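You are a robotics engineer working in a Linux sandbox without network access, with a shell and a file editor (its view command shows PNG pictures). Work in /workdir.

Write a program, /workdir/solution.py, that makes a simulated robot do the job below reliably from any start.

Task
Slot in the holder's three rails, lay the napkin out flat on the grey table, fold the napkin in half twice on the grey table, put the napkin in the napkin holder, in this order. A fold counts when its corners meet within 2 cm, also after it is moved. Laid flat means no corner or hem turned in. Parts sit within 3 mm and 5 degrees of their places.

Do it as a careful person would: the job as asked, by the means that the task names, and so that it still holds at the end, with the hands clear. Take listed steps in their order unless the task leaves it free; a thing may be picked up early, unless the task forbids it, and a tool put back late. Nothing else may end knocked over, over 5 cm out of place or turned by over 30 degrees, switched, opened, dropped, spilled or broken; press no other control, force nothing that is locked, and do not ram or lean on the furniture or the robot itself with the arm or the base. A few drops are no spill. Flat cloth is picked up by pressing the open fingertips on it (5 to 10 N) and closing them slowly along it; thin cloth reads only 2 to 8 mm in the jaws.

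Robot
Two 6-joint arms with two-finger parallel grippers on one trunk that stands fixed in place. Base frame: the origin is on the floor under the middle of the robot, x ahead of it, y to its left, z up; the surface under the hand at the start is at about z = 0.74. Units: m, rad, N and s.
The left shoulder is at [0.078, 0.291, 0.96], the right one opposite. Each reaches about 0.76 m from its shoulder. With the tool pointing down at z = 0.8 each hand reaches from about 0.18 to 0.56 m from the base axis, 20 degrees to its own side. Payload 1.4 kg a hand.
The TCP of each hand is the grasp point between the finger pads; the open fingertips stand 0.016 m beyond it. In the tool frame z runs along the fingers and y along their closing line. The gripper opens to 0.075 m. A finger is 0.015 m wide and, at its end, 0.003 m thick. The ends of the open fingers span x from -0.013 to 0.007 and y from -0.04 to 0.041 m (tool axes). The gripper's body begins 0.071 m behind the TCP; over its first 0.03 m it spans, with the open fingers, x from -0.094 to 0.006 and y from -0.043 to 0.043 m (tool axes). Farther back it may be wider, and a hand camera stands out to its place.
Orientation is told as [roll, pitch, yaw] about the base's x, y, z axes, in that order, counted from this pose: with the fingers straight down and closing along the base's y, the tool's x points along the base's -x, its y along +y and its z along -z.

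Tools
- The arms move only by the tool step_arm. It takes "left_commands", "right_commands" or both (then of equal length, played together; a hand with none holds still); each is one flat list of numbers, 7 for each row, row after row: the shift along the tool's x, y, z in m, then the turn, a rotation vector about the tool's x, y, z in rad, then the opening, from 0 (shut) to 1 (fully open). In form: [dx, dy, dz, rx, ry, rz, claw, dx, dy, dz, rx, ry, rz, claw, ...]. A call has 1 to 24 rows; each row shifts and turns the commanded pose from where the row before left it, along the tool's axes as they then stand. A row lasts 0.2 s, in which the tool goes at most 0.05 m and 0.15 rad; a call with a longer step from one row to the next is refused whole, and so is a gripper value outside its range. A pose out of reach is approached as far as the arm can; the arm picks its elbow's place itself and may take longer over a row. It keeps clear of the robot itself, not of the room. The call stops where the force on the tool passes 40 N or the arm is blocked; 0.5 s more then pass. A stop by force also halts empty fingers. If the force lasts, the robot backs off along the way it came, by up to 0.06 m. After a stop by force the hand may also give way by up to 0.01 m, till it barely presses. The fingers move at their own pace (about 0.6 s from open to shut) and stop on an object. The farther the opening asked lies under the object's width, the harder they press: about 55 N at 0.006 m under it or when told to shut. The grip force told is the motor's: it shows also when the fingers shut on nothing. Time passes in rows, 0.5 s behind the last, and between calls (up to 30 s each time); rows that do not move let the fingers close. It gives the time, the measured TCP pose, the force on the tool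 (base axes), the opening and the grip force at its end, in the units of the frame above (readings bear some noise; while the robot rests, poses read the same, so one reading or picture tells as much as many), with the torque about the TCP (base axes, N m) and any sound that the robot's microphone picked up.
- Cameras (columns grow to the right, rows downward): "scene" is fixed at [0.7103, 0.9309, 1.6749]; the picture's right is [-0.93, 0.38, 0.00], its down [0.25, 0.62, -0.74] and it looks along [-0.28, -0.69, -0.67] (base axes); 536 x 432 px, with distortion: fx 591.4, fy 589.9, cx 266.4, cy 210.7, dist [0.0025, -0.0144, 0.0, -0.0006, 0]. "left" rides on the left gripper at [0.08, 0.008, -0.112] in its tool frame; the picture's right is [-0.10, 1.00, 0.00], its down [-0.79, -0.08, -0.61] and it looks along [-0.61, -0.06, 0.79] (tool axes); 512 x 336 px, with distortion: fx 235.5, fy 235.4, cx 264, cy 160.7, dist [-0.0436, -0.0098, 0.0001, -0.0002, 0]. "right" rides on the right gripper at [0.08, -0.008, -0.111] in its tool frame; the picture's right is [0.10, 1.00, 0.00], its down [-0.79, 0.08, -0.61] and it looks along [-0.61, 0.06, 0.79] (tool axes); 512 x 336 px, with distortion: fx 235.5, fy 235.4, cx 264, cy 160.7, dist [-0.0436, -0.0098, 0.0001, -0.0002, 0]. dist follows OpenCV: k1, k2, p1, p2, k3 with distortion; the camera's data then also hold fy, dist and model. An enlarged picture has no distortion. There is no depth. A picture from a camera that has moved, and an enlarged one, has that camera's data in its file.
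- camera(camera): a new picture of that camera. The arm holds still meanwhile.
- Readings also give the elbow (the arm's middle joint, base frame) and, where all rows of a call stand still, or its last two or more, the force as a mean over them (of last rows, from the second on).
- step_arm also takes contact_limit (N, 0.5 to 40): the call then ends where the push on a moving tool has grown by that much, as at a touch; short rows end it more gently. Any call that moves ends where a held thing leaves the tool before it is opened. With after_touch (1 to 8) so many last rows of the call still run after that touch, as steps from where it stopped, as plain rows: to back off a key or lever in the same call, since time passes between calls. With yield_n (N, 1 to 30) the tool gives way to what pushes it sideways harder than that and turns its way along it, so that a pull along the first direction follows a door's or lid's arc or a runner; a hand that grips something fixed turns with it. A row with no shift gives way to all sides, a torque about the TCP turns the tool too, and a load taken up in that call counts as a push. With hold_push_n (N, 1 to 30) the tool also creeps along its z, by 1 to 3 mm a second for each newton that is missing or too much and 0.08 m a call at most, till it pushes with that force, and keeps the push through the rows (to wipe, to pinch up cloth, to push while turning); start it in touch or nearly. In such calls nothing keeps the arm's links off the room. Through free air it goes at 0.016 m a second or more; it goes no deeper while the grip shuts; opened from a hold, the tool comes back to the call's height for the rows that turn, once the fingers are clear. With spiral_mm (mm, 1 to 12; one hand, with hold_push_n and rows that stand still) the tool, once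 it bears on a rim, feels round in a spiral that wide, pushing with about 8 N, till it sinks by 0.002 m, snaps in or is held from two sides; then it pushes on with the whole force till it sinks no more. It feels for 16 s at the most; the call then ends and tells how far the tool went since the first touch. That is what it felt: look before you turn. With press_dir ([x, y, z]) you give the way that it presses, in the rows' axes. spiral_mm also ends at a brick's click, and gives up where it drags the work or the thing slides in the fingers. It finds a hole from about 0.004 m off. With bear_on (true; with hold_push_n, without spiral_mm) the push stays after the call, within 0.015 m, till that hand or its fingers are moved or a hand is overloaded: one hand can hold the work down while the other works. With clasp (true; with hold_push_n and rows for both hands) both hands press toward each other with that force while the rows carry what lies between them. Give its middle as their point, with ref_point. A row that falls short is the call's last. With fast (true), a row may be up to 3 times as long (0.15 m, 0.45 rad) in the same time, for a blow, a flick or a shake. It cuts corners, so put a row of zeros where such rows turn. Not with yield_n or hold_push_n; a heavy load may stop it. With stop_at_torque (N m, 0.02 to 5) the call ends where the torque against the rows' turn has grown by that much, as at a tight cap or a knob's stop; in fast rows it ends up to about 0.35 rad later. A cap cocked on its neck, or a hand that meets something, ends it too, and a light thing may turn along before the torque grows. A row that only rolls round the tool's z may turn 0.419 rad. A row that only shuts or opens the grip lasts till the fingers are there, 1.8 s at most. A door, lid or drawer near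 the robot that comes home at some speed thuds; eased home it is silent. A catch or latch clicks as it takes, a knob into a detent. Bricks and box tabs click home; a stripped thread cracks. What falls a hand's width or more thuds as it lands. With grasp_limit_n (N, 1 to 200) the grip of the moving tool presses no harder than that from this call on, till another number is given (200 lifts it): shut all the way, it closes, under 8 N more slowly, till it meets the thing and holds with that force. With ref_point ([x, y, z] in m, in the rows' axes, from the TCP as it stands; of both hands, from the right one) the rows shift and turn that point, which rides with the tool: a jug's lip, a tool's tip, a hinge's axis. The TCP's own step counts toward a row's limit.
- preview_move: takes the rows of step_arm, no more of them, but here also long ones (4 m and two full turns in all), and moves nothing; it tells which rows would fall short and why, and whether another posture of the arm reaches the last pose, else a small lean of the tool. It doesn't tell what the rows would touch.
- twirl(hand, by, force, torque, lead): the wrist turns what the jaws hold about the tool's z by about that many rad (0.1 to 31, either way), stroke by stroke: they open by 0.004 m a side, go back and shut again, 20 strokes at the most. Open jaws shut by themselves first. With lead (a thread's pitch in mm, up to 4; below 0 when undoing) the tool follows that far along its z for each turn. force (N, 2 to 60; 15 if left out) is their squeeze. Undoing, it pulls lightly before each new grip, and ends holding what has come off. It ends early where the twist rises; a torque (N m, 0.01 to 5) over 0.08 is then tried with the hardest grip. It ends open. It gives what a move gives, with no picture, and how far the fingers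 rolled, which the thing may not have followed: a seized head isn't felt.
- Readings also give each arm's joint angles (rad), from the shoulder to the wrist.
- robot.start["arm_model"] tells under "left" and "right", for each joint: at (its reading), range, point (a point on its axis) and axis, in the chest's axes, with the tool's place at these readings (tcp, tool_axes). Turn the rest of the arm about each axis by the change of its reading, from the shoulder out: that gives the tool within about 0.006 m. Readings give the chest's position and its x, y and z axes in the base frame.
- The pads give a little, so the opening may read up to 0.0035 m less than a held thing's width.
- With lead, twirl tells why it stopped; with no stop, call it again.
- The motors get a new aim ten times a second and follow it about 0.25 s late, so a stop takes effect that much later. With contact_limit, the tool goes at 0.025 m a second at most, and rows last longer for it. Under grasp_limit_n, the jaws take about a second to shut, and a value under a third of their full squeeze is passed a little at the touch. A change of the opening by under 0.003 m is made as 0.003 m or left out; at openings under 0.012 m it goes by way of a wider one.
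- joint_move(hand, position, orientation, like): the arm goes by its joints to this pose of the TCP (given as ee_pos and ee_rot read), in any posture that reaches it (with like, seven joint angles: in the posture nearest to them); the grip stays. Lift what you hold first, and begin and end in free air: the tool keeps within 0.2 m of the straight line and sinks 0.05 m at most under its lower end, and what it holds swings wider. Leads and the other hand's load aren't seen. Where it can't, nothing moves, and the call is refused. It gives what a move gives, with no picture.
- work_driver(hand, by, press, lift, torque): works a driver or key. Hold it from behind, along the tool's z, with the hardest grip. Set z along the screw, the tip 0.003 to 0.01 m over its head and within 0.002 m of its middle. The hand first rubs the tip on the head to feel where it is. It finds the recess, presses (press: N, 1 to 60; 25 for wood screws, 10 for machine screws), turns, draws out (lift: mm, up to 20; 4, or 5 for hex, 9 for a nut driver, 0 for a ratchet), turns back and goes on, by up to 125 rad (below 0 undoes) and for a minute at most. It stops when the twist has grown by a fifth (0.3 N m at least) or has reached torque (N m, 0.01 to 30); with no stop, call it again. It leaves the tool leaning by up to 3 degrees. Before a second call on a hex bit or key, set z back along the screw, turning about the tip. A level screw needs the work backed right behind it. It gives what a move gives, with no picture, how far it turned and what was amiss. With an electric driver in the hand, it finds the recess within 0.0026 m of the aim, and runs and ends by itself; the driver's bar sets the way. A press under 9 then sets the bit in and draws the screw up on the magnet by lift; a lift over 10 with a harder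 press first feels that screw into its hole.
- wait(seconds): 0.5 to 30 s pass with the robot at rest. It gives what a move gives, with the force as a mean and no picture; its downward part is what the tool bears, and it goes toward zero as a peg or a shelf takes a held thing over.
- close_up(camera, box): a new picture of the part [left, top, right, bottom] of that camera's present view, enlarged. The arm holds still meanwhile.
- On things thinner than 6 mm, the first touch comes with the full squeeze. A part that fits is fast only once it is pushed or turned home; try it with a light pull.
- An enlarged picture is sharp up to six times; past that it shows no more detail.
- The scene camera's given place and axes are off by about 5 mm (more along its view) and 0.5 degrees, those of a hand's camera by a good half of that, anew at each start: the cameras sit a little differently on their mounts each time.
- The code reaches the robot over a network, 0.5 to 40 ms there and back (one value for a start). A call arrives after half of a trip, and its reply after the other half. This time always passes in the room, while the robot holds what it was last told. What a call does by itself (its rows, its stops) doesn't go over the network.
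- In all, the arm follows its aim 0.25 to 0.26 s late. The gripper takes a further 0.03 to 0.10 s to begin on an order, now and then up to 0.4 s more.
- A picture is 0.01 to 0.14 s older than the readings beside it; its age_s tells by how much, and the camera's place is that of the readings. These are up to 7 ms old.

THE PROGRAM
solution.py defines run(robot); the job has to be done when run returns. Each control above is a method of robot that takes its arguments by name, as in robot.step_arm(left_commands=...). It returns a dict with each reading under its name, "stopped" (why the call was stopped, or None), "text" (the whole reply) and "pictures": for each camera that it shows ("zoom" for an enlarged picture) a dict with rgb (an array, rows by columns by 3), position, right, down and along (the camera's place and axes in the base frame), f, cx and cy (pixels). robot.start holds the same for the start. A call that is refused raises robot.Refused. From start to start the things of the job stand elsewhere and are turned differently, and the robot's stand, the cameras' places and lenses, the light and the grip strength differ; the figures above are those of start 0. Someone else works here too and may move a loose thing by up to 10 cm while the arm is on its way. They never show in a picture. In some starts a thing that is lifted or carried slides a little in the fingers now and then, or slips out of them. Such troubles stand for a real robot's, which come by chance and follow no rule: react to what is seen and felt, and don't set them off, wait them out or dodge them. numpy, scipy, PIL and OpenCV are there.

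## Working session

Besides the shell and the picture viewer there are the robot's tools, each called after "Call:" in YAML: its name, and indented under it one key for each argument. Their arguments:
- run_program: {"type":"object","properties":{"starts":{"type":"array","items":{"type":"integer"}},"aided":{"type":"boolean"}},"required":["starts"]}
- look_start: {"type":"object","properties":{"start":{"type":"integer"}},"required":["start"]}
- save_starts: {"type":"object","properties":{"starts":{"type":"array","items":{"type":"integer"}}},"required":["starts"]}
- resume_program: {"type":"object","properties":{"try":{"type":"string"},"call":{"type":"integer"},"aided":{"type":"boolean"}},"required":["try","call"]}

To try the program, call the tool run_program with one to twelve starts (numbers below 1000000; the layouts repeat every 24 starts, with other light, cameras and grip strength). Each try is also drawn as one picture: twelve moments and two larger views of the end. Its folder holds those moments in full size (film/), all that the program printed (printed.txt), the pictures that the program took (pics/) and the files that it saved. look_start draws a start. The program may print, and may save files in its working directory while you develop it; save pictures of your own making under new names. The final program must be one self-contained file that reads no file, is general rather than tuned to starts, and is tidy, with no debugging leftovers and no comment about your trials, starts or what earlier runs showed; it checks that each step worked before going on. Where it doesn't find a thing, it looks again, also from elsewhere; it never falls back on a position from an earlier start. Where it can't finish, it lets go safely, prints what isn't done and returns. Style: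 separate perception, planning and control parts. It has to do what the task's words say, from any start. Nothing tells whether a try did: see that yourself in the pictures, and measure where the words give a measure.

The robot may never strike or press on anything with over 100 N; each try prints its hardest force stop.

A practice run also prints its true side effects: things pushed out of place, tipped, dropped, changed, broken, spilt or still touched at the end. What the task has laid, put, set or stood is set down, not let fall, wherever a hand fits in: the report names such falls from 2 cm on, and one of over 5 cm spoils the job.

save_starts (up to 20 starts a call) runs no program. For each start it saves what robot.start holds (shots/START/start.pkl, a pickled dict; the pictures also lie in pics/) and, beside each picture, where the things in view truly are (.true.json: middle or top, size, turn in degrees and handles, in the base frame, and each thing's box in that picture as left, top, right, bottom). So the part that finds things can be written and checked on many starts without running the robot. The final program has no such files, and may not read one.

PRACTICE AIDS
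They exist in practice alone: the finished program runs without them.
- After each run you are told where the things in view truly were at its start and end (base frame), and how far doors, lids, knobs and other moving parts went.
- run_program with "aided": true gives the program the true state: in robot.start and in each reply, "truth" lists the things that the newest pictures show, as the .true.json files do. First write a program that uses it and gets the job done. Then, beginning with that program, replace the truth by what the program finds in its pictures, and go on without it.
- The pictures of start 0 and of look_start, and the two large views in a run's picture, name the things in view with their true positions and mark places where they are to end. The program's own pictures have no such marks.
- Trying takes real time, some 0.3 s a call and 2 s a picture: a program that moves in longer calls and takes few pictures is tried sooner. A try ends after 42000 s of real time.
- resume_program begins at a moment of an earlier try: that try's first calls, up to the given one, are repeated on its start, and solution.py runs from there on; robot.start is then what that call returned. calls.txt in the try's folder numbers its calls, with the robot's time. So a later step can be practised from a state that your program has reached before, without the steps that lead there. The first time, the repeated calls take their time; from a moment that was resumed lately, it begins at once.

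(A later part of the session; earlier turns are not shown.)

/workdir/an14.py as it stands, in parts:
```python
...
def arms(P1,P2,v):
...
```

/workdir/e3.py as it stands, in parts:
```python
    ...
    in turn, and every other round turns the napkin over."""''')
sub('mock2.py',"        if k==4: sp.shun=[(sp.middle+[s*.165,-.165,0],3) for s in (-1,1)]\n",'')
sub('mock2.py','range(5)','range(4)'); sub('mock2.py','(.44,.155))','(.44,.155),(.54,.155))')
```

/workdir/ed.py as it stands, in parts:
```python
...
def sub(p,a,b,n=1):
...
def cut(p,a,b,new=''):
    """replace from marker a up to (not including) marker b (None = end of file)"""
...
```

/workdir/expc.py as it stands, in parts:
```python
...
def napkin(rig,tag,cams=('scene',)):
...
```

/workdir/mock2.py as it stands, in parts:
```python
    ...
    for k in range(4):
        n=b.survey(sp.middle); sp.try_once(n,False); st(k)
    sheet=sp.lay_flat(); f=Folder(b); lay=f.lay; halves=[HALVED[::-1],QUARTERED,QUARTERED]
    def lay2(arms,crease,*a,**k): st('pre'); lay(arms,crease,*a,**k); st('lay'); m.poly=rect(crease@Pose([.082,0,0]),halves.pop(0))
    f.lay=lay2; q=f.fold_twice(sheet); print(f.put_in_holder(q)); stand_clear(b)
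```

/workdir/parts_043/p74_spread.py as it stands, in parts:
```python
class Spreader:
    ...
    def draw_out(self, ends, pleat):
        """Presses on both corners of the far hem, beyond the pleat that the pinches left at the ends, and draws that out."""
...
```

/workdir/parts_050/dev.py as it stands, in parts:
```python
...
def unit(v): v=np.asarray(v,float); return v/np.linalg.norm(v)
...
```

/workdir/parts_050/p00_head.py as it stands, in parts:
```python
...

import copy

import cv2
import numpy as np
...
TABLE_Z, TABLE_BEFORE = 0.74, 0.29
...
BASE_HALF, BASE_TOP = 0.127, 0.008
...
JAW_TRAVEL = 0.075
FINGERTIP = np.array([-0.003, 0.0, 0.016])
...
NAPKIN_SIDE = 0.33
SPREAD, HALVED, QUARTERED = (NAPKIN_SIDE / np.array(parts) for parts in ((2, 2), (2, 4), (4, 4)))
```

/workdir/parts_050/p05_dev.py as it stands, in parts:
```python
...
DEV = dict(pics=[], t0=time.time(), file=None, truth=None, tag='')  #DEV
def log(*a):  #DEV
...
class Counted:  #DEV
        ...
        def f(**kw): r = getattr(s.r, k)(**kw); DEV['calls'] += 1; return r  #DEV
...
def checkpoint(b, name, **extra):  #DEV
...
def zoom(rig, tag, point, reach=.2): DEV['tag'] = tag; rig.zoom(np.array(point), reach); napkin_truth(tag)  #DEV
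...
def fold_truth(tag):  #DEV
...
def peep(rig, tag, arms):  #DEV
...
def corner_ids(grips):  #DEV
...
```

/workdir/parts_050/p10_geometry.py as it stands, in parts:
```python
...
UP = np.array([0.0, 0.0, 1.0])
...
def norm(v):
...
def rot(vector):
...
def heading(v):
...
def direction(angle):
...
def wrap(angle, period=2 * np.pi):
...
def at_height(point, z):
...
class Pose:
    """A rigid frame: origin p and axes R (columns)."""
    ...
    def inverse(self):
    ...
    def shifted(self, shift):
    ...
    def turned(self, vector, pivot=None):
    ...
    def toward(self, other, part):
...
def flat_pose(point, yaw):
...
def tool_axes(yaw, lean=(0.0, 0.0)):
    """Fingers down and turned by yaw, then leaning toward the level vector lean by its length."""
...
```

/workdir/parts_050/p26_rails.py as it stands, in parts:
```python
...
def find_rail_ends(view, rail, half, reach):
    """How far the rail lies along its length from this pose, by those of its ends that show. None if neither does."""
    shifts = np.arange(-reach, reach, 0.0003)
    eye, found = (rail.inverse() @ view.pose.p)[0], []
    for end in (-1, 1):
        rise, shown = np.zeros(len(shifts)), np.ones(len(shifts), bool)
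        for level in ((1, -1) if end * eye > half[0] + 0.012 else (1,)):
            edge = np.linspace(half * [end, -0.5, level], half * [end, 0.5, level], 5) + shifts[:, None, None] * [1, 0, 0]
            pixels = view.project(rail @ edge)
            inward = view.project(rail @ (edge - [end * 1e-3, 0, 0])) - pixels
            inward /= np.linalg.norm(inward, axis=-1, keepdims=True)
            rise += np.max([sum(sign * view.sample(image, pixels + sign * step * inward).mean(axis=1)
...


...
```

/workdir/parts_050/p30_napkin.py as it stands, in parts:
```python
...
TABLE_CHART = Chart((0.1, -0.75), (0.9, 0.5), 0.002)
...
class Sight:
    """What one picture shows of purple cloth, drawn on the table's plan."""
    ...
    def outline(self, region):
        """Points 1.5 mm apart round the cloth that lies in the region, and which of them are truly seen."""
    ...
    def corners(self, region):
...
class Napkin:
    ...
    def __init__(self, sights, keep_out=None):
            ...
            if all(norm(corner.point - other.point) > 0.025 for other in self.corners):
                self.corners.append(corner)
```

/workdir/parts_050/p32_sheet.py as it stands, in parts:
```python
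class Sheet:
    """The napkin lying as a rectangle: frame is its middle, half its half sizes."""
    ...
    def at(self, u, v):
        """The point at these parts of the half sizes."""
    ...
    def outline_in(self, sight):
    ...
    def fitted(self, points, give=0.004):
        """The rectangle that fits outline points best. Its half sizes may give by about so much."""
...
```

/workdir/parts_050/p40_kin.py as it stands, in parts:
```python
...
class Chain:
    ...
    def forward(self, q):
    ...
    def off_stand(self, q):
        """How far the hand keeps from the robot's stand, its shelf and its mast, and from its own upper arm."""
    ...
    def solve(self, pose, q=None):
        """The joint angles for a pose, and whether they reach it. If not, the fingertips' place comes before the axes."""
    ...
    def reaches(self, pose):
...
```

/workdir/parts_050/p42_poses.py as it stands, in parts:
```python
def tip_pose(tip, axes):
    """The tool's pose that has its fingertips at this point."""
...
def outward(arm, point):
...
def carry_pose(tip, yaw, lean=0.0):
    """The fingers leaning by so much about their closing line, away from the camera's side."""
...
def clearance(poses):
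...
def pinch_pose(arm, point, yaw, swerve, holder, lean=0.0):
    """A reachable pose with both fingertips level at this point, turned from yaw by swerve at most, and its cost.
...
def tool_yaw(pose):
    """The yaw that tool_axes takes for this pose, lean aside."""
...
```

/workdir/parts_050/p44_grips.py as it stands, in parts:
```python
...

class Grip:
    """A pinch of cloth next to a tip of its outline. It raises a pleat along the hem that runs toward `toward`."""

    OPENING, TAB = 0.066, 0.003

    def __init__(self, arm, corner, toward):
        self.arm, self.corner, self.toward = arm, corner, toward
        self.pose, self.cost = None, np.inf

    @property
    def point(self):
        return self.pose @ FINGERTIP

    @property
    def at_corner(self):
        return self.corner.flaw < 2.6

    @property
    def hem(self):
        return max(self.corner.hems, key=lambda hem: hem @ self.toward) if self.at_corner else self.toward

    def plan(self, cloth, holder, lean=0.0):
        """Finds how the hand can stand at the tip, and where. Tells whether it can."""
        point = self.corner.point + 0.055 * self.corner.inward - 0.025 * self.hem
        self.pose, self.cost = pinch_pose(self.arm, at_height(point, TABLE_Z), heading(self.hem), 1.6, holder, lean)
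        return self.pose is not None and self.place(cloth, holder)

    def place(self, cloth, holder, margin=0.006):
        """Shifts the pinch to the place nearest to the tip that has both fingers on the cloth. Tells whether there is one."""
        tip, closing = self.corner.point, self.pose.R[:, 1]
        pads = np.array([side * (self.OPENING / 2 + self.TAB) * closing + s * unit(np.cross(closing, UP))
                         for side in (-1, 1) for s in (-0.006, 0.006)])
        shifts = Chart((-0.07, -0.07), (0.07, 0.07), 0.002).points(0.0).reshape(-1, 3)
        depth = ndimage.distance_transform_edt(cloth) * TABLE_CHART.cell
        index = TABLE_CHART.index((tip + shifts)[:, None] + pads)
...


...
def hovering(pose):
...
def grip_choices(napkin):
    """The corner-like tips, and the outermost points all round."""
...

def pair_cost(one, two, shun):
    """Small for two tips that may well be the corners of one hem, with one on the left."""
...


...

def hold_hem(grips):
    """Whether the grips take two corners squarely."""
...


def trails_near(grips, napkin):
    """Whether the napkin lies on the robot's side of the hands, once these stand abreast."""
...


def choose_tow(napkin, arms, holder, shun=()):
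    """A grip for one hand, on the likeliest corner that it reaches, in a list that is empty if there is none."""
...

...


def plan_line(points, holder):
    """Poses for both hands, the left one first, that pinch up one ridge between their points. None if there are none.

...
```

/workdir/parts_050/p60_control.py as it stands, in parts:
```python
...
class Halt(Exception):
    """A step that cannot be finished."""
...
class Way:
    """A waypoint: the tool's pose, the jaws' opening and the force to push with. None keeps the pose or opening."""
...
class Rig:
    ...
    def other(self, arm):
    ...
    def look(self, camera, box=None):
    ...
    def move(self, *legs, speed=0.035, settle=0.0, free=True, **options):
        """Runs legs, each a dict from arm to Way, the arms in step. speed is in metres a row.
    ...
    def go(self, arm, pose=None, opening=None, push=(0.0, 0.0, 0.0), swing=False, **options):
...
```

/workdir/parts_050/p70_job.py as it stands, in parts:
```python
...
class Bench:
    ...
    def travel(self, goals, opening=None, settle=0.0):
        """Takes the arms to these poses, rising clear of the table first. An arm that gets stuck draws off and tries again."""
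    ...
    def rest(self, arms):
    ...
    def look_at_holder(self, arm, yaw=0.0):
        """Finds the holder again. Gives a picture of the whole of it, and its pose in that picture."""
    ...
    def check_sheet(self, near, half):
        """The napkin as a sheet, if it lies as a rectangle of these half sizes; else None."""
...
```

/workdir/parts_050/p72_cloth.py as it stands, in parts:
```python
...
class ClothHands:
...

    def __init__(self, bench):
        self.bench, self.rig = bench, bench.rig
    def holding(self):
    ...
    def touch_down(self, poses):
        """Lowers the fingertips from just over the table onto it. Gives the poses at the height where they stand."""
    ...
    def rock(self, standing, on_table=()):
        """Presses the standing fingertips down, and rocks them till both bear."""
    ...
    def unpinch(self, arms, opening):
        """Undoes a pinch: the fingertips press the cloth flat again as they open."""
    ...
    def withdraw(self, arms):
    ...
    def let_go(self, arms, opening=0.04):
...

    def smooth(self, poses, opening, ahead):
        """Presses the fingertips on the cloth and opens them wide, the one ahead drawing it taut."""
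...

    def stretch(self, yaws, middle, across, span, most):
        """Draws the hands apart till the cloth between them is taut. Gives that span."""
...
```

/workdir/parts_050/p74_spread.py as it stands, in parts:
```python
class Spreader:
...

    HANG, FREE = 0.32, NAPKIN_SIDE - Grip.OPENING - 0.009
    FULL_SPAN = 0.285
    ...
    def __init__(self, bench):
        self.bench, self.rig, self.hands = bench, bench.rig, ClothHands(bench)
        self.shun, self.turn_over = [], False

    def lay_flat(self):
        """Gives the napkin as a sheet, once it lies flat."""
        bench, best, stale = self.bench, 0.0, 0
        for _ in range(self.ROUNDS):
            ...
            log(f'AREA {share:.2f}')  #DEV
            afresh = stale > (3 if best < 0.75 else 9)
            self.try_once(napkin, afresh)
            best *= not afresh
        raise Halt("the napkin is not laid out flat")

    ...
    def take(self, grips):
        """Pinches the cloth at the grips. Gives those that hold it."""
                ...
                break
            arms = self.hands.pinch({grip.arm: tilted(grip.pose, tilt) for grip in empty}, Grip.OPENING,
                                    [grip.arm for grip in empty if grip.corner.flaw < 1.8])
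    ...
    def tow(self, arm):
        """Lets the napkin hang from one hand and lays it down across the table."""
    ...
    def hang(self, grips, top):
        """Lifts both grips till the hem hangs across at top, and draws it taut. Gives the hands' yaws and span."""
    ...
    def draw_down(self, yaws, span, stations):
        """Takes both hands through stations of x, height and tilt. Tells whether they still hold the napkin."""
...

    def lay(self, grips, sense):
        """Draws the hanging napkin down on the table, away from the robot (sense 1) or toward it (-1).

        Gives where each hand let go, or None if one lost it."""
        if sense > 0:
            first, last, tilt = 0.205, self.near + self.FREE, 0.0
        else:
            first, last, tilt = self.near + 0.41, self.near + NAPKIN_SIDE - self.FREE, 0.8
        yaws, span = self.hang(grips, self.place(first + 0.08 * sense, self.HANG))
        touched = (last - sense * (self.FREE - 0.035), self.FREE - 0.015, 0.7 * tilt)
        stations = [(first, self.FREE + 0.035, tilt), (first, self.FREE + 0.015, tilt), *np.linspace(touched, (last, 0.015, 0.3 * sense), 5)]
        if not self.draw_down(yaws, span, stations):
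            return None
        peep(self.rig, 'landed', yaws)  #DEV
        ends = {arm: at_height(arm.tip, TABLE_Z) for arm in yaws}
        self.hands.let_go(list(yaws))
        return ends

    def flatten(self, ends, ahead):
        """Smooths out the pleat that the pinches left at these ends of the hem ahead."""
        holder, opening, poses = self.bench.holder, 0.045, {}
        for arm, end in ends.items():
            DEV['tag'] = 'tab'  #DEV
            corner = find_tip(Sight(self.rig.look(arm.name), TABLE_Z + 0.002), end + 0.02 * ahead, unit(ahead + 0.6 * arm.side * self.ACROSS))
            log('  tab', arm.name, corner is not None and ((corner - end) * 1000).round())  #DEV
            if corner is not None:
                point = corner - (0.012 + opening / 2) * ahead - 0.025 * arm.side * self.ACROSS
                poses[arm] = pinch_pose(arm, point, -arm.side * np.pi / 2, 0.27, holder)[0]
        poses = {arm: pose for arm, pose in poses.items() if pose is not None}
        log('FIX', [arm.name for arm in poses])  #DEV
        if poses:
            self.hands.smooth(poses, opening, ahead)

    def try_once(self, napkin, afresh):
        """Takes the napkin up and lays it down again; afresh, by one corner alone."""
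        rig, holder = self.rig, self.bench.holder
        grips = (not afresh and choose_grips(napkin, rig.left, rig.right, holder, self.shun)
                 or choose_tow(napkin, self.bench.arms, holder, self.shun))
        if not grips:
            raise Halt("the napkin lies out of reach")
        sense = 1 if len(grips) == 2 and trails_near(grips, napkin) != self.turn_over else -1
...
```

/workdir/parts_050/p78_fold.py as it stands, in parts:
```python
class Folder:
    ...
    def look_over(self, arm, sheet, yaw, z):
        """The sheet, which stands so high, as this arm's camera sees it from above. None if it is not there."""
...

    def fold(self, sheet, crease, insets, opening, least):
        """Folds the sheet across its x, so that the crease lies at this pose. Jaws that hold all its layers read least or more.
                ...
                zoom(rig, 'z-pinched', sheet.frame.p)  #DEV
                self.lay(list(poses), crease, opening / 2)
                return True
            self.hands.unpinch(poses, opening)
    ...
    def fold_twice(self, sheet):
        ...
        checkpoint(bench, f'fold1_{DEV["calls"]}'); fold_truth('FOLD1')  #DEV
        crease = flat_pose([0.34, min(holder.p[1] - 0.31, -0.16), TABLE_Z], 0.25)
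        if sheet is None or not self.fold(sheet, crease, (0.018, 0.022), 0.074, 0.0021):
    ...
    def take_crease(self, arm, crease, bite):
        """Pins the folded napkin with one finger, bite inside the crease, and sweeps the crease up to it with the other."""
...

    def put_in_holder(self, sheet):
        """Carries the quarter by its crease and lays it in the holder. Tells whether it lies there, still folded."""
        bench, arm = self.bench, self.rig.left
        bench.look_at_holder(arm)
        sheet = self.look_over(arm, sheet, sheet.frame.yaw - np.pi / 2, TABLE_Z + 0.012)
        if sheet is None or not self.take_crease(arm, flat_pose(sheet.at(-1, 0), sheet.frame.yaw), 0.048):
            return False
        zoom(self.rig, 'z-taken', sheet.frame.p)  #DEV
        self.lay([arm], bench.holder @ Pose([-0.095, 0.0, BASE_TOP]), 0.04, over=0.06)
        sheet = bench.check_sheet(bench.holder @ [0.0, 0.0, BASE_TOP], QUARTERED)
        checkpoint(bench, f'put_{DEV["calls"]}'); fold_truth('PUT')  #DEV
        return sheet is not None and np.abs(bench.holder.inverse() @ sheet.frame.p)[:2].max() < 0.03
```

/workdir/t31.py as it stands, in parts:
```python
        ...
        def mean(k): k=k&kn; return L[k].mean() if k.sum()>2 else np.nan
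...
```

```bash
cd /workdir; python - <<'E'
from ed import *
cut('p44','class Grip:','    def place(', '''class Grip:
    """A pinch of cloth next to a tip of its outline. It raises a pleat along the hem that runs most nearly toward `toward`.

    Wide jaws take all layers, narrow ones often just the uppermost."""

    WIDE, NARROW, CREST = 0.068, 0.046, 0.046

    def __init__(self, arm, corner, toward, opening):
        self.arm, self.corner, self.toward, self.opening = arm, corner, toward, opening
        self.pose, self.cost = None, np.inf

    @property
    def point(self):
        return self.pose @ FINGERTIP

    @property
    def at_corner(self):
        return self.corner.flaw < 2.6

    @property
    def hem(self):
        return max(self.corner.hems, key=lambda hem: hem @ self.toward) if self.at_corner else self.toward

    def plan(self, cloth, holder, lean=0.0):
        """Finds how the hand can stand at the tip, and where. Tells whether it can."""
        point = at_height(self.corner.point + 0.06 * self.corner.inward - 0.028 * self.hem, TABLE_Z)
        self.pose, self.cost = pinch_pose(self.arm, point, heading(self.hem), 1.6, holder, lean)
        if self.cost > 0.6:
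            pose, cost = pinch_pose(self.arm, point, heading(-self.hem), 0.55, holder, -lean)
            if cost + 0.3 < self.cost:
                self.pose, self.cost = pose, cost + 0.3
        return self.pose is not None and self.place(cloth, holder)

''')
sub('p44','''        pads = np.array([side * (self.OPENING / 2 + self.TAB) * closing + s * unit(np.cross(closing, UP))
                         for side in (-1, 1) for s in (-0.006, 0.006)])''','''        inset = self.CREST - margin if self.at_corner else self.opening / 2 + 0.003
        pads = np.array([side * inset * closing + s * unit(np.cross(closing, UP)) for side in (-1, 1) for s in (-0.006, 0.006)])''')
cut('p44','def pair_cost','def hold_hem','''def hem_side(napkin, one, two):
    """The direction, square to the line between two tips, in which less cloth lies beyond it, and how far that reaches."""
    normal = unit(np.cross(two.point - one.point, UP))
    return min(((sign * normal, ((napkin.points - one.point) @ (sign * normal)).max()) for sign in (1, -1)), key=lambda side: side[1])


def tip_cost(corner, shun):
    """Small for a tip that looks like one of the napkin's own corners. shun lists places, each with a cost of its own."""
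    return 2.25 * np.log(np.clip(corner.flaw, 0.8, 4.5)) + sum(cost for place, cost in shun if norm(corner.point - place) < 0.06)


def likely_hems(napkin, shun):
    """Pairs of tips, the left one first, each with a cost that is small if they may well be the corners of one hem."""
    pairs, share = [], napkin.area / NAPKIN_SIDE ** 2
    for one, two in itertools.combinations(sorted(grip_choices(napkin), key=lambda corner: -corner.point[1]), 2):
        spare = norm(two.point - one.point) - NAPKIN_SIDE
        if spare > -0.18:
            cost = share * (47 * hem_side(napkin, one, two)[1] + 36 * max(0.0, -spare)) + 66 * np.clip(spare - 0.01, 0.0, 0.1)
            pairs.append((cost + tip_cost(one, shun) + tip_cost(two, shun) + 3 * share * unit(two.point - one.point)[1], one, two))
    return sorted(pairs, key=lambda pair: pair[0])


def choose_grips(napkin, hems, arms, holder, opening):
    """The cost of the likeliest of these hems that the hands reach, and a grip for each hand on it. None if they reach none."""
    best = (np.inf, None)
    for cost, one, two in hems[:12]:
        line, outer = unit(two.point - one.point), hem_side(napkin, one, two)[0]
        if cost > best[0] or line[1] > -0.1:
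            continue
        grips = [Grip(arm, corner, unit(arm.side * line + 0.35 * outer * (corner.flaw < 2.6)), opening) for arm, corner in zip(arms, (one, two))]
        for lean in (0.0, 0.3, 0.6):
            if not all(grip.plan(napkin.mask, holder, lean) for grip in grips):
                break
            if clearance({grip.arm: grip.pose for grip in grips}) > 0.035:
                best = min(best, (cost + sum(2 * max(0.0, grip.cost - 0.4) for grip in grips), grips), key=lambda pair: pair[0])
                break
    return best


def bring_within_reach(napkin, one, two, holder):
    """The motion of the napkin on the table that sets these two tips abreast before the hands, beside the holder."""
    turn = Pose().turned(np.clip(wrap(np.pi / 2 - heading(one.point - two.point)), -0.8, 0.8) * UP, napkin.centre)
    tips, points = turn @ np.array([one.point, two.point]), turn @ napkin.points
    ahead = max(np.clip(tips[:, 0].mean(), 0.32, 0.47) - tips[:, 0].mean(), holder.p[0] - TABLE_BEFORE - 0.03 - points[:, 0].min())
    aside = min(-0.06 - tips[:, 1].mean(), holder.p[1] - BASE_HALF - 0.03 - points[:, 1].max())
    return turn.shifted([ahead, aside, 0.0])


def plan_slide(arms, spots, motion, holder):
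    """An arm, and its poses that take one of these spots along with a motion. None if no arm can."""
    for spot in spots:
        frames = [Pose(spot).toward(motion @ Pose(spot), part) for part in (0.0, 0.33, 0.67, 1.0)]
        for arm in sorted(arms, key=lambda arm: norm(frames[1].p + frames[2].p - 2 * arm.chain.base)):
            for turn in (0.0, 0.5, -0.5, 1.0, -1.0, 1.5, -1.5):
                yaw = heading(outward(arm, frames[1].p)) - motion.yaw / 2 + turn
                poses = [pinch_pose(arm, frame.p, yaw + frame.yaw, 0.0, holder)[0] for frame in frames]
                if None not in poses:
                    return arm, poses
    return None


''')
cut('p44','def choose_tow','def plan_line','''def choose_tow(napkin, arms, holder, opening, shun):
    """A grip for one hand, on the likeliest corner that it reaches, in a list that is empty if there is none."""
    for corner in sorted(grip_choices(napkin), key=lambda corner: tip_cost(corner, shun)):
        for arm in sorted(arms, key=lambda arm: norm((corner.point - arm.chain.base)[:2])):
            grip = Grip(arm, corner, outward(arm, corner.point), opening)
            if grip.plan(napkin.mask, holder):
                return [grip]
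    return []


''')
cut('p44','def hold_hem','def trails_near')
sub('p00','import copy\n','import copy\nimport itertools\n')
open('parts/p05_dev.py','a').write('''def hold_hem(grips): return all(grip.at_corner and abs(wrap(tool_yaw(grip.pose) - heading(grip.hem), np.pi)) < 0.4 for grip in grips)  #DEV
''')
sub('p30','''                self.corners.append(corner)
''','''                self.corners.append(corner)

    def spots(self, toward):
        """Places where both open fingers stand well on the cloth, those ahead of its middle in this direction first."""
        depth = ndimage.distance_transform_edt(self.mask)[self.mask] * TABLE_CHART.cell
        inside = self.points[depth >= min(0.04, depth.max())]
        front = ((inside - self.centre) @ toward).max()
        return [inside[np.linalg.norm(inside - self.centre - part * front * toward, axis=1).argmin()] for part in (1.0, 0.7, 0.4, 0.0)]
''')
cut('p72','    def smooth(','    def stretch','''    def draw_out(self, poses, ahead):
        """Sets pinches down at these poses and opens them under pressure, so that the finger ahead draws the pleat flat."""
        rig = self.rig
        rig.move({arm: Way(pose.shifted(0.006 * UP)) for arm, pose in poses.items()}, speed=0.012, free=False)
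        standing = self.touch_down(poses)
        peep(rig, 'stood', poses)  #DEV
        rig.move(*[{arm: Way(pose.turned(0.03 * np.cross(UP, ahead), pose @ FINGERTIP).shifted(opening / 2 * ahead), opening, pull * ahead - 5 * UP)
                    for arm, pose in standing.items()} for opening, pull in ((0.0, 1.5), (0.05, 2.0))], speed=0.009, free=False)
        peep(rig, 'half', poses); log('  drawn', {a.name: ((a.tip - p @ FINGERTIP) @ ahead * 1000).round(1).item() for a, p in standing.items()})  #DEV
        self.rock({arm: tip_pose(arm.tip, pose.R) for arm, pose in poses.items()})
        rig.move({arm: Way(arm.goal.shifted(0.01 * ahead), JAW_TRAVEL, -0.8 * self.PRESS * UP) for arm in poses}, speed=0.009, free=False)
        peep(rig, 'drawn', poses)  #DEV
        self.withdraw(poses)

    def slide(self, spots, motion):
        """Presses the open fingertips on one of these spots, and slides the cloth by a motion. Tells whether a hand could."""
        plan = plan_slide(self.bench.arms, spots, motion, self.bench.holder)
        log('SLIDE', plan and (plan[0].name, (plan[1][0] @ FINGERTIP).round(3), (plan[1][-1] @ FINGERTIP).round(3), round(motion.yaw, 2)))  #DEV
        if plan is None:
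            return False
        arm, poses = plan
        self.bench.rest([self.rig.other(arm)])
        self.bench.travel({arm: hovering(poses[0])}, 0.065)
        self.rig.go(arm, poses[0].shifted(0.015 * UP), speed=0.025, settle=0.003)
        self.rock(self.touch_down({arm: poses[0]}))
        slip = arm.tip - poses[0] @ FINGERTIP
        self.rig.move(*[{arm: Way(pose.shifted(slip), push=-6.0 * UP)} for pose in poses[1:]], speed=0.012, free=False)
        self.withdraw([arm])
        return True

    @staticmethod
    def abreast(yaws, middle, across, span, tilt=0.0):
        """The leg that holds the hands so far apart about a middle; across points to the left hand.

        tilt leans the fingers away from the robot. They lean toward each other as the span and the arms' reach need it."""
        leg = {}
        for arm, yaw in yaws.items():
            tip = middle + arm.side * span / 2 * across
            lean = np.clip(max(4 * (0.28 - span), 9 * (norm((tip - arm.chain.base)[:2]) - 0.485)), 0.0, 0.6)
            leg[arm] = Way(tip_pose(tip, rot(-tilt * across) @ tool_axes(yaw, -arm.side * lean * across)))
        return leg

''')
sub('p74','NAPKIN_SIDE - Grip.OPENING - 0.009','NAPKIN_SIDE - Grip.CREST - 0.031')
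sub('p74','self.shun, self.turn_over = [], False\n\n    def lay_flat','self.shun, self.turn_over, self.slides = list(shun), False, 0\n\n    def lay_flat')
sub('p74','def __init__(self, bench):','def __init__(self, bench, shun=()):')
cut('p74','            afresh = stale','        raise Halt("the napkin is not laid','''            afresh = stale > (5 if best < 0.75 else 11)
            self.try_once(napkin, Grip.NARROW if share < 0.62 and (stale % 2 or stacked) else Grip.WIDE, afresh)
            best, stacked = best * (not afresh), stacked and self.slides > 0
            stale -= self.slides > 0
''')
sub('p74','bench, best, stale = self.bench, 0.0, 0','bench, best, stale, stacked = self.bench, 0.0, 0, bool(self.shun)')
sub('p74','for grip in empty}, Grip.OPENING,','for grip in empty}, grips[0].opening,')
cut('p74','    def lay(self, grips',None,'''    def lay(self, grips, sense):
        """Draws the hanging napkin down on the table, away from the robot (sense 1) or toward it (-1).

        Gives where each hand landed, or None if one lost it."""
        if sense > 0:
            first, last, tilt = 0.205, self.near + self.FREE, 0.0
        else:
            first, last, tilt = self.near + 0.41, self.near + NAPKIN_SIDE - self.FREE - 0.03 * self.turn_over, 0.8
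        yaws, span = self.hang(grips, self.place(first + 0.08 * sense, self.HANG))
        touched = (last - sense * (self.FREE - 0.03), self.FREE - 0.015, 0.7 * tilt)
        stations = [(first, self.FREE + 0.04, tilt), (first, self.FREE + 0.02, tilt), *np.linspace(touched, (last, 0.012, 0.45 * sense), 5)]
        if not self.draw_down(yaws, span, stations):
            return None
        ends, ahead = {arm: at_height(arm.tip, TABLE_Z) for arm in yaws}, sense * direction(0.0)
        poses = {arm: pinch_pose(arm, end + 0.04 * ahead, yaws[arm], 0.14, self.bench.holder)[0] for arm, end in ends.items()}
        if self.turn_over or None in poses.values() or not self.FULL_SPAN < span < NAPKIN_SIDE:
            log('  let go', [p is None for p in poses.values()])  #DEV
            self.hands.let_go(list(yaws))
        else:
            DEV['peep'] = 'judge' in DEV; peep(self.rig, 'landed', yaws); log('FIX')  #DEV
            self.hands.draw_out({arm: pose.shifted(-0.035 * ahead) for arm, pose in poses.items()}, ahead)
            DEV['peep'] = False  #DEV
        return ends

    def try_once(self, napkin, opening, afresh):
        """Takes the napkin up and lays it down again; afresh, by one corner alone. Slides it nearer first where that pays."""
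        bench, holder = self.bench, self.bench.holder
        hems = [] if afresh else likely_hems(napkin, self.shun)
        cost, grips = choose_grips(napkin, hems, bench.arms, holder, opening)
        log('  hems', [(round(c, 1), a.point[:2].round(2).tolist(), b.point[:2].round(2).tolist()) for c, a, b in hems[:3]], round(cost, 1))  #DEV
        if hems and cost > hems[0][0] + 1.2 and self.slides < 2:
            motion = bring_within_reach(napkin, *hems[0][1:], holder)
            if self.hands.slide(napkin.spots(unit(motion @ napkin.centre - napkin.centre)), motion):
                self.shun, self.slides = [(motion @ place, cost) for place, cost in self.shun], self.slides + 1
                return
        grips, self.slides = grips or choose_tow(napkin, bench.arms, holder, opening, self.shun), 0
        if not grips:
            raise Halt("the napkin lies out of reach")
        sense = 1 if len(grips) == 2 and trails_near(grips, napkin) != self.turn_over else -1
        log('GRIPS', [(g.corner.point[:2].round(3).tolist(), round(g.corner.flaw, 1), round(float(g.cost), 2)) for g in grips], f"{'away' if sense > 0 else 'toward'}{'f' * self.turn_over}{'n' * (opening < .05)}{'*' * (len(grips) == 2 and hold_hem(grips))}:{corner_ids(grips)}")  #DEV
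        bench.rest([self.rig.other(grips[0].arm)] if len(grips) == 1 else [])
        held = self.take(grips)
        if len(held) < len(grips) and (not held or napkin.area > 0.4 * NAPKIN_SIDE ** 2):
            log('TAKE failed')  #DEV
            for grip in held:
                self.hands.unpinch([grip.arm], opening)
            self.shun += [(grip.corner.point, 1.5) for grip in grips if grip not in held]
            return
        ends = self.lay(held, sense) if len(held) == 2 else None
        if ends is not None:
            self.shun, self.turn_over = [(end + [0.03 * sense, 0.0, 0.0], 2.0) for end in ends.values()], not self.turn_over
            return
        for arm in self.hands.holding():
            log('TOW')  #DEV
            self.tow(arm)
        self.shun, self.turn_over = [], False
''')
cut('p78','        for end in (-1, 1):\n            hovers','    def fold(self','''        for run in (0.13, 0.1, 0.07, 0.04, 0.0):
            raised = carry_pose(pose @ FINGERTIP + (0.1 - 0.3 * run) * UP, tool_yaw(pose), np.clip(pose.R[:, 2] @ direction(tool_yaw(pose)), -0.3, 0.3))
            hovers = {end: arm.chain.solve(raised.shifted(end * run * sheet.frame.R[:, 0]))[0] for end in (-1, 1)}
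            if all(arm.chain.off_stand(q) > 0.035 for q in hovers.values()):
                break
        for end, q in hovers.items():
            self.bench.travel({arm: arm.chain.forward(q)}, JAW_TRAVEL)
            DEV['tag'] = 'corner'  #DEV
            points = seen.outline_in(Sight(self.rig.look(arm.name)))
            points = points[np.linalg.norm(points - seen.at(end, side), axis=1) < 0.1]
            if len(points) > 70:
                found.append(seen.fitted(points, 1e-4).at(end, side) - end * self.HALF * seen.frame.R[:, 0])
            log('  corner', arm.name, end, run, len(points), ((found[-1] - sheet.at(0, side)) @ sheet.frame.R * 1000).round(1) if found else '')  #DEV
        return np.mean(found, axis=0) if found else None

    def lay(self, arms, crease, bite, approach):
        """Lifts the pinched line and draws it down to the pose crease, whose x points at the hems.

        bite is how far the cloth reaches up between the fingers. approach lists distances from the end, each with a height."""
        rig = self.rig
        across = heading(arms[0].tip - arms[1].tip) + np.pi / 2 if len(arms) == 2 else heading(arms[0].pose.R[:, 1])
        line = flat_pose(at_height(np.mean([arm.tip for arm in arms], axis=0), TABLE_Z + 0.012), crease.yaw + wrap(across - crease.yaw, np.pi))
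        holds = {arm: line.inverse() @ tip_pose(at_height(arm.tip, (arm.goal @ FINGERTIP)[2]), arm.pose.R) for arm in arms}

        def legs(frames):
            return [{arm: Way(frame @ hold) for arm, hold in holds.items()} for frame in frames]

        def station(back, height, tilt=self.TILT):
            frames = [crease @ Pose([bite + back, 0.0, height], rot([0.0, -tilt - more, 0.0])) for more in (0.0, 0.2, 0.4, 0.6)]
            return next((frame for frame in frames if back < 0.05 or all(arm.chain.reaches(frame @ hold) for arm, hold in holds.items())),
                        frames[-1])

        top = station(*approach[0])
        rising = [(line.toward(top, part), line.toward(top, up).p[2]) for part, up in ((0.0, 0.35), (0.15, 0.7), (0.4, 1.0), (0.7, 1.0), (1.0, 1.0))]
        rig.move(*legs([Pose(at_height(frame.p, z), frame.R) for frame, z in rising]), speed=0.02)
        zoom(rig, 'z-lifted', top.p - 0.04 * UP); log('  widths', [a.width for a in arms])  #DEV
        rig.move(*legs([station(*place) for place in (*approach[1:], (0.012, 0.025), (-0.003, 0.012))]), speed=0.015, settle=0.003)
        zoom(rig, 'z-laid', crease @ [0.08, 0, 0]); log('  widths', [a.width for a in arms])  #DEV
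        rig.move({arm: Way(opening=0.018) for arm in arms},
                 *legs([station(-0.007, 0.012), station(-bite - 0.005, 0.02, 0.2), station(-bite, 0.08, 0.1)]), speed=0.012)

''')
sub('p78','                self.lay(list(poses), crease, opening / 2)\n','''                free = self.HALF - opening / 2
                self.lay(list(poses), crease, opening / 2, ((free + 0.12, free + 0.042), (free - 0.03, free - 0.015)))
''')
sub('p78','crease = flat_pose([0.34,','crease = flat_pose([0.32,')
cut('p78','    def put_in_holder',None,'''    def put_in_holder(self, sheet):
        """Turns the quarter's crease to the holder, and draws it in over the right rail. Tells whether it lies there, still folded."""
        bench, arm = self.bench, self.rig.left
        bench.look_at_holder(arm)
        beside = flat_pose([bench.holder.p[0] - 0.005, min(bench.holder.p[1] - 0.26, -0.06), TABLE_Z], bench.holder.yaw - np.pi / 2)
        for _ in range(3):
            motion = beside @ sheet.frame.inverse()
            if not self.hands.slide([sheet.at(-0.3, 0.3), sheet.frame.p], motion):
                return False
            sheet = self.look_over(arm, Sheet(beside, sheet.half), -0.7, TABLE_Z + 0.01)
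            zoom(self.rig, 'z-slid', beside.p)  #DEV
            if sheet is None:
                return False
            if abs(sheet.frame.p[0] - beside.p[0]) < 0.012 and abs(wrap(sheet.frame.yaw - beside.yaw)) < 0.15:
                break
        if not self.take_crease(arm, flat_pose(sheet.at(-1, 0), sheet.frame.yaw), 0.048):
            return False
        zoom(self.rig, 'z-taken', sheet.frame.p)  #DEV
        self.lay([arm], bench.holder @ flat_pose([0.0, 0.088, BASE_TOP], -np.pi / 2), 0.04, ((0.2, 0.068), (0.11, 0.062)))
        sheet = bench.check_sheet(bench.holder @ [0.0, 0.0, BASE_TOP], QUARTERED)
        checkpoint(bench, f'put_{DEV["calls"]}'); fold_truth('PUT')  #DEV
        return sheet is not None and np.abs(bench.holder.inverse() @ sheet.frame.p)[:2].max() < 0.03
''')
sub('mock2.py','sp.try_once(n,False)','sp.try_once(n,Grip.WIDE,False)')
sub('mock2.py','f.lay=lay2;','''sl=f.hands.slide
    def slide(spots,motion): r=sl(spots,motion); m.poly=motion@m.poly if r else m.poly; return r
    f.hands.slide=slide; f.lay=lay2;''')
E
cat mock.py | head -60; timeout 550 python mock2.py 2>&1 | grep -v '^    t=\|  pic \|pressed\|slips\|widths\|CHECK\|ROUTE\|re-aim\|over ' | cut -c1-170 | head -150
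```

```text
from lib import *
class Mock:
    class Refused(Exception): pass
    def __init__(s,k):
        s.start,_=shot(k); s.arms={h:Arm(h,s.start) for h in HANDS}; s.q={h:a.motors for h,a in s.arms.items()}; s.cmd={h:a.pose for h,a in s.arms.items()}; s.w={h:.075 for h in HANDS}; s.t=0; s.poly=None; s.mingap=1; s.minstand=1
    def reply(s):
        r=dict(s.start); r.update(time_s=s.t,stopped=None,text='')
        for h in HANDS: r[h+'_joint angles']=np.insert(s.q[h],2,0).tolist(); r[h+'_gripper_width']=max(s.w[h],.0025); r[h+'_gripper_force']=50.*(s.w[h]==0)
        return r
    def step_arm(s,left_commands=None,right_commands=None,**kw):
        rows={h:np.reshape(c,(-1,7)) for h,c in zip(HANDS,(left_commands,right_commands)) if c is not None}
        for i in range(len(next(iter(rows.values())))):
            for h,R in rows.items():
                r=R[i]; assert norm(r[:3])<=.05 and norm(r[3:6])<=.15 and 0<=r[6]<=1,r
                s.cmd[h]=s.cmd[h]@Pose(r[:3],rot(r[3:6])); q=s.arms[h].told.solve(s.cmd[h],s.q[h])[0]
                s.q[h]=q-np.clip(q-s.q[h],Arm.BEHIND,Arm.AHEAD); s.w[h]=r[6]*.075
            s.t+=.2; s.mingap=min(s.mingap,arms_apart({s.arms[h]:s.q[h] for h in HANDS})); s.minstand=min([s.minstand]+[s.arms[h].told.off_stand(s.q[h]) for h in HANDS])
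        s.t+=.5; return s.reply()
    def draw(s,pic):
        v=View(pic,np.zeros(3)); im=np.full(pic['rgb'].shape,150,np.uint8)
        if s.poly is not None:
            P=np.vstack([np.linspace(a,b,20) for a,b in zip(s.poly,np.roll(s.poly,-1,0))]); cv2.fillPoly(im,[(v.project(P)*16).astype(np.int32)],(150,70,130),cv2.LINE_AA,4)
        pic['rgb']=im; return pic
    def camera(s,camera):
        pic=dict(s.start['pictures'][camera])
        if camera in HANDS:
            c=s.arms[camera].told.forward(s.q[camera])@s.arms[camera].told_mount; pic.update(position=c.p,right=c.R[:,0],down=c.R[:,1],along=c.R[:,2])
        return dict(pictures={camera:s.draw(pic)})
    def close_up(s,camera,box):
        pic=s.camera(camera)['pictures'][camera]; H,W=pic['rgb'].shape[:2]; l,t,r,b=box; assert 0<=l<r<=W and 0<=t<b<=H,box
        z=min(W/(r-l),H/(b-t)); pic.update(f=pic['f']*z,fy=pic['f']*z,cx=(pic['cx']-(l+r)/2)*z+W/2,cy=(pic['cy']-(t+b)/2)*z+H/2,dist=np.zeros(5))
        return dict(pictures={'zoom':s.draw(pic)})
def bench(k,H):
    m=Mock(k); b=Bench(Counted(m)); b.calibration=Calibration(b.arms,flat_pose([*H,TABLE_Z],0)); b.rig.grey={c:np.array([0,0,5.06]) for c in b.rig.grey}
    import lib
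    lib.record=lambda *a:None; lib.trace=lambda *a:None; lib.checkpoint=lambda *a,**k:None
    b.look_at_holder=lambda *a:None; b.calibration.add_touch=lambda *a:None
    return m,b
def rect(frame,half): return np.array([frame@[u*half[0],v*half[1],0] for u,v in((-1,-1),(1,-1),(1,1),(-1,1))])
if __name__=='__main__':
  for H in ((.54,.255),(.49,.105),(.44,.155)):
    m,b=bench(0,H); sp=Spreader(b); m.poly=rect(flat_pose(sp.place(.39,0),0),SPREAD); b.rest(b.arms)
    do=sp.flatten
    def do2(e,p): m.poly=rect(flat_pose(sp.place(list(e.values())[0][0]-.145*p[0],0),0),SPREAD); do(e,p)
    sp.flatten=do2
    for x in (.555,.225):
        n=b.survey(sp.place(.435,0)); print(sp.try_once(n,[(sp.place(x,0)+[0,s*.165,0],5) for s in (-1,1)],False),m.t,m.mingap,m.minstand)
    sp.try_once(n,[],True); m.poly=rect(flat_pose(sp.place(.44,0),0),SPREAD)
    sheet=sp.lay_flat(); f=Folder(b); lay=f.lay; halves=[HALVED[::-1],QUARTERED,QUARTERED]
    def lay2(arms,crease,*a,**k): lay(arms,crease,*a,**k); m.poly=rect(crease@Pose([.082,0,0]),halves.pop(0))
    f.lay=lay2; q=f.fold_twice(sheet); print(m.t,m.mingap,m.minstand); print(f.put_in_holder(q),m.t,m.mingap,m.minstand); stand_clear(b)
  cal chi 0.0 err [0. 0. 0.]
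  cal chi 0.0 err [0. 0. 0.]
===== (0.54, 0.255)
  hems [(np.float64(-4.1), [0.26, 0.04], [0.26, -0.29]), (np.float64(-3.9), [0.59, 0.04], [0.59, -0.29]), (np.float64(-1.1), [0.26, -0.29], [0.59, -0.29])] -4.1
GRIPS [([0.26, 0.041], 0.6, 0.0), ([0.259, -0.292], 0.8, 0.0)] toward*:
HANG span 0.305 yaws [-1.57  1.55]
FIX
  drawn {'left': 40.0, 'right': 50.4}
## 0 44 gap 0.099 stand 0.051
  hems [(np.float64(-3.9), [0.59, 0.04], [0.59, -0.29]), (np.float64(0.3), [0.26, 0.04], [0.26, -0.29]), (np.float64(0.9), [0.59, -0.29], [0.26, -0.29])] -3.9
GRIPS [([0.589, 0.038], 0.5, 0.4), ([0.589, -0.29], 0.7, 0.0)] towardf*:
HANG span 0.305 yaws [-1.57  1.57]
  let go [False, False]
## 1 72 gap 0.106 stand 0.075
  hems [(np.float64(-3.8), [0.59, 0.04], [0.59, -0.29]), (np.float64(-0.0), [0.26, 0.04], [0.26, -0.29]), (np.float64(0.9), [0.59, -0.29], [0.26, -0.29])] -3.8
GRIPS [([0.585, 0.039], 0.4, 0.4), ([0.589, -0.29], 0.6, 0.0)] away*:
HANG span 0.305 yaws [-1.57  1.57]
FIX
  drawn {'left': 27.0, 'right': 31.1}
## 2 108 gap 0.098 stand 0.075
  hems [(np.float64(-4.1), [0.26, 0.04], [0.26, -0.29]), (np.float64(0.0), [0.59, 0.04], [0.59, -0.29]), (np.float64(0.9), [0.59, -0.29], [0.26, -0.29])] -4.1
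GRIPS [([0.259, 0.041], 0.5, 0.0), ([0.259, -0.291], 0.6, 0.0)] awayf*:
HANG span 0.305 yaws [-1.57  1.57]
  let go [False, False]
## 3 136 gap 0.096 stand 0.075
SHEET [ 423. -124.] 0.0 [330. 331.] corners [1. 2. 2. 2.] rim [1. 1. 1. 1. 1.] unseen 0
  corner left -1 0.13 135 [-0.1  1.8  0. ]
  corner left 1 0.13 131 [ 1.2 -4.   0. ]
  corner right -1 0.13 133 [-2.1 -2.8  0. ]
  corner right 1 0.13 132 [1.3 2.6 0. ]
FOLD {'left': [0.424, 0.023, 0.74, -1.57, 0.0], 'right': [0.423, -0.272, 0.74, 1.57, 0.0]}
## pre 175 gap 0.095 stand 0.093
## lay 190 gap 0.100 stand 0.033
SHEET [ 427. -134.] 1.02 [331. 165.] corners [1. 2. 2. 2.] rim [1. 1. 1. 1. 1.] unseen 0
  corner left -1 0.13 134 [-5.7 -2.1  0. ]
  corner left 1 0.13 132 [-5.3  0.9  0. ]
  corner right -1 0.13 120 [-6.8 -1.1  0. ]
  corner right 1 0.13 104 [-5.5 -3.5  0. ]
FOLD {'left': [0.369, -0.105, 0.74, -0.55, 0.6], 'right': [0.477, -0.172, 0.74, -0.55, 0.3]}
## pre 230 gap 0.033 stand 0.040
## lay 244 gap 0.055 stand 0.046
SHEET [ 404. -125.] 0.25 [163. 163.] corners [2. 1. 2. 1.] rim [1. 1. 1. 1. 1.] unseen 0
SLIDE ('right', array([ 0.374, -0.107,  0.74 ]), array([ 0.559, -0.036,  0.74 ]), -1.82)
False
  cal chi 0.0 err [0. 0. 0.]
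  cal chi 0.0 err [0. 0. 0.]
===== (0.49, 0.105)
  hems [(np.float64(-4.1), [0.22, -0.06], [0.22, -0.39]), (np.float64(-3.9), [0.55, -0.06], [0.55, -0.4]), (np.float64(-1.1), [0.22, -0.39], [0.55, -0.4])] -4.1
GRIPS [([0.222, -0.061], 0.7, 0.0), ([0.22, -0.394], 0.7, 0.0)] toward*:
HANG span 0.305 yaws [-1.55  1.55]
FIX
  drawn {'left': 38.5, 'right': 52.6}
## 0 41 gap 0.094 stand 0.008
  hems [(np.float64(-3.9), [0.55, -0.06], [0.55, -0.39]), (np.float64(-0.1), [0.22, -0.06], [0.22, -0.39]), (np.float64(0.9), [0.22, -0.39], [0.55, -0.39])] -3.8
GRIPS [([0.551, -0.063], 0.6, 0.48), ([0.551, -0.393], 0.5, 0.0)] towardf*:
HANG span 0.305 yaws [-1.44  1.55]
  let go [False, False]
## 1 69 gap 0.098 stand 0.032
  hems [(np.float64(-3.9), [0.55, -0.06], [0.55, -0.39]), (np.float64(-0.1), [0.22, -0.06], [0.22, -0.39]), (np.float64(0.9), [0.22, -0.39], [0.55, -0.39])] -3.7
GRIPS [([0.547, -0.061], 0.4, 0.48), ([0.551, -0.393], 0.7, 0.0)] away*:
HANG span 0.305 yaws [-1.44  1.61]
FIX
  drawn {'left': 25.0, 'right': 31.7}
## 2 105 gap 0.104 stand 0.078
  hems [(np.float64(-4.1), [0.22, -0.06], [0.22, -0.39]), (np.float64(0.0), [0.55, -0.06], [0.55, -0.39]), (np.float64(0.9), [0.22, -0.39], [0.55, -0.39])] -4.1
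GRIPS [([0.221, -0.061], 0.6, 0.0), ([0.221, -0.393], 0.5, 0.0)] awayf*:
HANG span 0.305 yaws [-1.57  1.57]
  let go [False, False]
## 3 132 gap 0.091 stand 0.048
SHEET [ 385. -226.] -0.0 [330. 331.] corners [3. 2. 1. 2.] rim [1. 1. 1. 1. 1.] unseen 0
  corner left -1 0.13 134 [-0.2  2.1  0. ]
  corner left 1 0.13 130 [-0.8 -3.7  0. ]
  corner right -1 0.13 134 [-2.3 -2.2  0. ]
  corner right 1 0.13 135 [ 1.4 -1.4  0. ]
FOLD {'left': [0.385, -0.079, 0.74, -1.57, 0.1], 'right': [0.385, -0.375, 0.74, 1.57, 0.0]}
## pre 173 gap 0.107 stand 0.063
UNREACHED left [ 0.6935 -0.218   0.9082] (0.04370128711750778, 0.4591772946183265)
## lay 187 gap 0.110 stand 0.028
SHEET [ 427. -223.] 1.02 [330. 165.] corners [1. 2. 2. 2.] rim [1. 1. 1. 1. 1.] unseen 0
  corner left -1 0.1 134 [-5.8 -1.8  0. ]
  corner left 1 0.1 113 [-6.3 -0.2  0. ]
  corner right -1 0.13 118 [-7.2 -1.6  0. ]
  corner right 1 0.13 107 [-6.4 -3.3  0. ]
FOLD {'left': [0.37, -0.195, 0.74, -0.55, 0.6], 'right': [0.477, -0.262, 0.74, -0.55, 0.3]}
## pre 229 gap 0.029 stand 0.036
## lay 243 gap 0.053 stand 0.049
SHEET [ 404. -169.] 0.25 [163. 163.] corners [2. 1. 2. 1.] rim [1. 1. 1. 1. 1.] unseen 0
SLIDE ('right', array([ 0.374, -0.152,  0.74 ]), array([ 0.509, -0.131,  0.74 ]), -1.82)
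SLIDE ('right', array([ 0.493, -0.115,  0.74 ]), array([ 0.509, -0.131,  0.74 ]), 0.0)
False
  cal chi 0.0 err [0. 0. 0.]
  cal chi 0.0 err [0. 0. 0.]
===== (0.44, 0.155)
  hems [(np.float64(-4.2), [0.23, -0.01], [0.22, -0.34]), (np.float64(-3.8), [0.55, -0.01], [0.55, -0.35]), (np.float64(-1.1), [0.22, -0.34], [0.55, -0.35])] -4.2
GRIPS [([0.225, -0.011], 0.5, 0.0), ([0.223, -0.343], 0.8, 0.0)] toward*:
HANG span 0.305 yaws [-1.56  1.54]
FIX
  drawn {'left': 38.5, 'right': 51.8}
## 0 50 gap 0.096 stand 0.013
  hems [(np.float64(-3.9), [0.55, -0.01], [0.55, -0.34]), (np.float64(-0.0), [0.22, -0.01], [0.22, -0.34]), (np.float64(0.9), [0.22, -0.34], [0.55, -0.34])] -3.9
GRIPS [([0.553, -0.013], 0.3, 0.32), ([0.553, -0.343], 0.5, 0.0)] towardf*:
HANG span 0.305 yaws [-1.57  1.57]
  let go [False, False]
## 1 87 gap 0.105 stand 0.041
  hems [(np.float64(-3.8), [0.55, -0.01], [0.55, -0.34]), (np.float64(-0.0), [0.22, -0.01], [0.22, -0.34]), (np.float64(0.9), [0.22, -0.34], [0.55, -0.34])] -3.8
GRIPS [([0.549, -0.011], 0.4, 0.32), ([0.553, -0.343], 0.5, 0.0)] away*:
HANG span 0.305 yaws [-1.57  1.57]
FIX
  drawn {'left': 27.6, 'right': 32.8}
## 2 131 gap 0.100 stand 0.076
  hems [(np.float64(-4.1), [0.22, -0.01], [0.22, -0.34]), (np.float64(0.0), [0.55, -0.01], [0.55, -0.34]), (np.float64(0.9), [0.22, -0.34], [0.55, -0.34])] -4.1
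GRIPS [([0.223, -0.009], 0.6, 0.0), ([0.223, -0.343], 0.6, 0.0)] awayf*:
HANG span 0.305 yaws [-1.58  1.57]
  let go [False, False]
## 3 166 gap 0.092 stand 0.051
SHEET [ 388. -175.] -0.0 [330. 331.] corners [2. 2. 2. 2.] rim [1. 1. 1. 1. 1.] unseen 0
  corner left -1 0.13 133 [-0.2  1.9  0. ]
  corner left 1 0.13 131 [ 0.5 -5.1  0. ]
  corner right -1 0.13 133 [-2.1 -2.9  0. ]
  corner right 1 0.13 132 [1.6 0.9 0. ]
FOLD {'left': [0.388, -0.029, 0.74, -1.57, 0.0], 'right': [0.387, -0.324, 0.74, 1.57, 0.0]}
## pre 205 gap 0.092 stand 0.065
UNREACHED left [ 0.6921 -0.1692  0.9086] (0.018497305865138473, 0.43962964565355805)
## lay 220 gap 0.095 stand 0.029
SHEET [ 427. -174.] 1.02 [330. 165.] corners [2. 1. 2. 1.] rim [1. 1. 1. 1. 1.] unseen 0
  corner left -1 0.1 133 [-5.8 -2.   0. ]
  corner left 1 0.1 111 [-5.5  0.5  0. ]
  corner right -1 0.13 120 [-6.9 -1.3  0. ]
  corner right 1 0.13 106 [-5.9 -3.6  0. ]
FOLD {'left': [0.37, -0.145, 0.74, -0.55, 0.6], 'right': [0.477, -0.212, 0.74, -0.55, 0.3]}
## pre 261 gap 0.033 stand 0.045
## lay 274 gap 0.057 stand 0.045
SHEET [ 404. -125.] 0.25 [163. 163.] corners [2. 1. 2. 1.] rim [1. 1. 1. 1. 1.] unseen 0
SLIDE ('right', array([ 0.374, -0.107,  0.74 ]), array([ 0.459, -0.081,  0.74 ]), -1.82)
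False
  cal chi 0.0 err [0. 0. 0.]
  cal chi 0.0 err [0. 0. 0.]
===== (0.54, 0.155)
  hems [(np.float64(-4.2), [0.26, -0.01], [0.26, -0.34]), (np.float64(-3.9), [0.59, -0.01], [0.59, -0.35]), (np.float64(-1.1), [0.26, -0.34], [0.59, -0.35])] -4.2
GRIPS [([0.26, -0.011], 0.6, 0.0), ([0.259, -0.344], 0.8, 0.0)] toward*:
HANG span 0.305 yaws [-1.54  1.56]
FIX
  drawn {'left': 39.9, 'right': 52.8}
## 0 42 gap 0.100 stand 0.047
  hems [(np.float64(-4.0), [0.59, -0.01], [0.59, -0.34]), (np.float64(-0.1), [0.26, -0.01], [0.26, -0.34]), (np.float64(0.9), [0.26, -0.34], [0.59, -0.34])] -3.5
GRIPS [([0.589, -0.013], 0.5, 0.61), ([0.589, -0.343], 0.6, 0.0)] towardf*:
HANG span 0.305 yaws [-1.44  1.57]
  let go [False, False]
## 1 70 gap 0.108 stand 0.068
  hems [(np.float64(-3.8), [0.58, -0.01], [0.59, -0.34]), (np.float64(-0.1), [0.26, -0.01], [0.26, -0.34]), (np.float64(0.9), [0.59, -0.34], [0.26, -0.34])] -3.7
```

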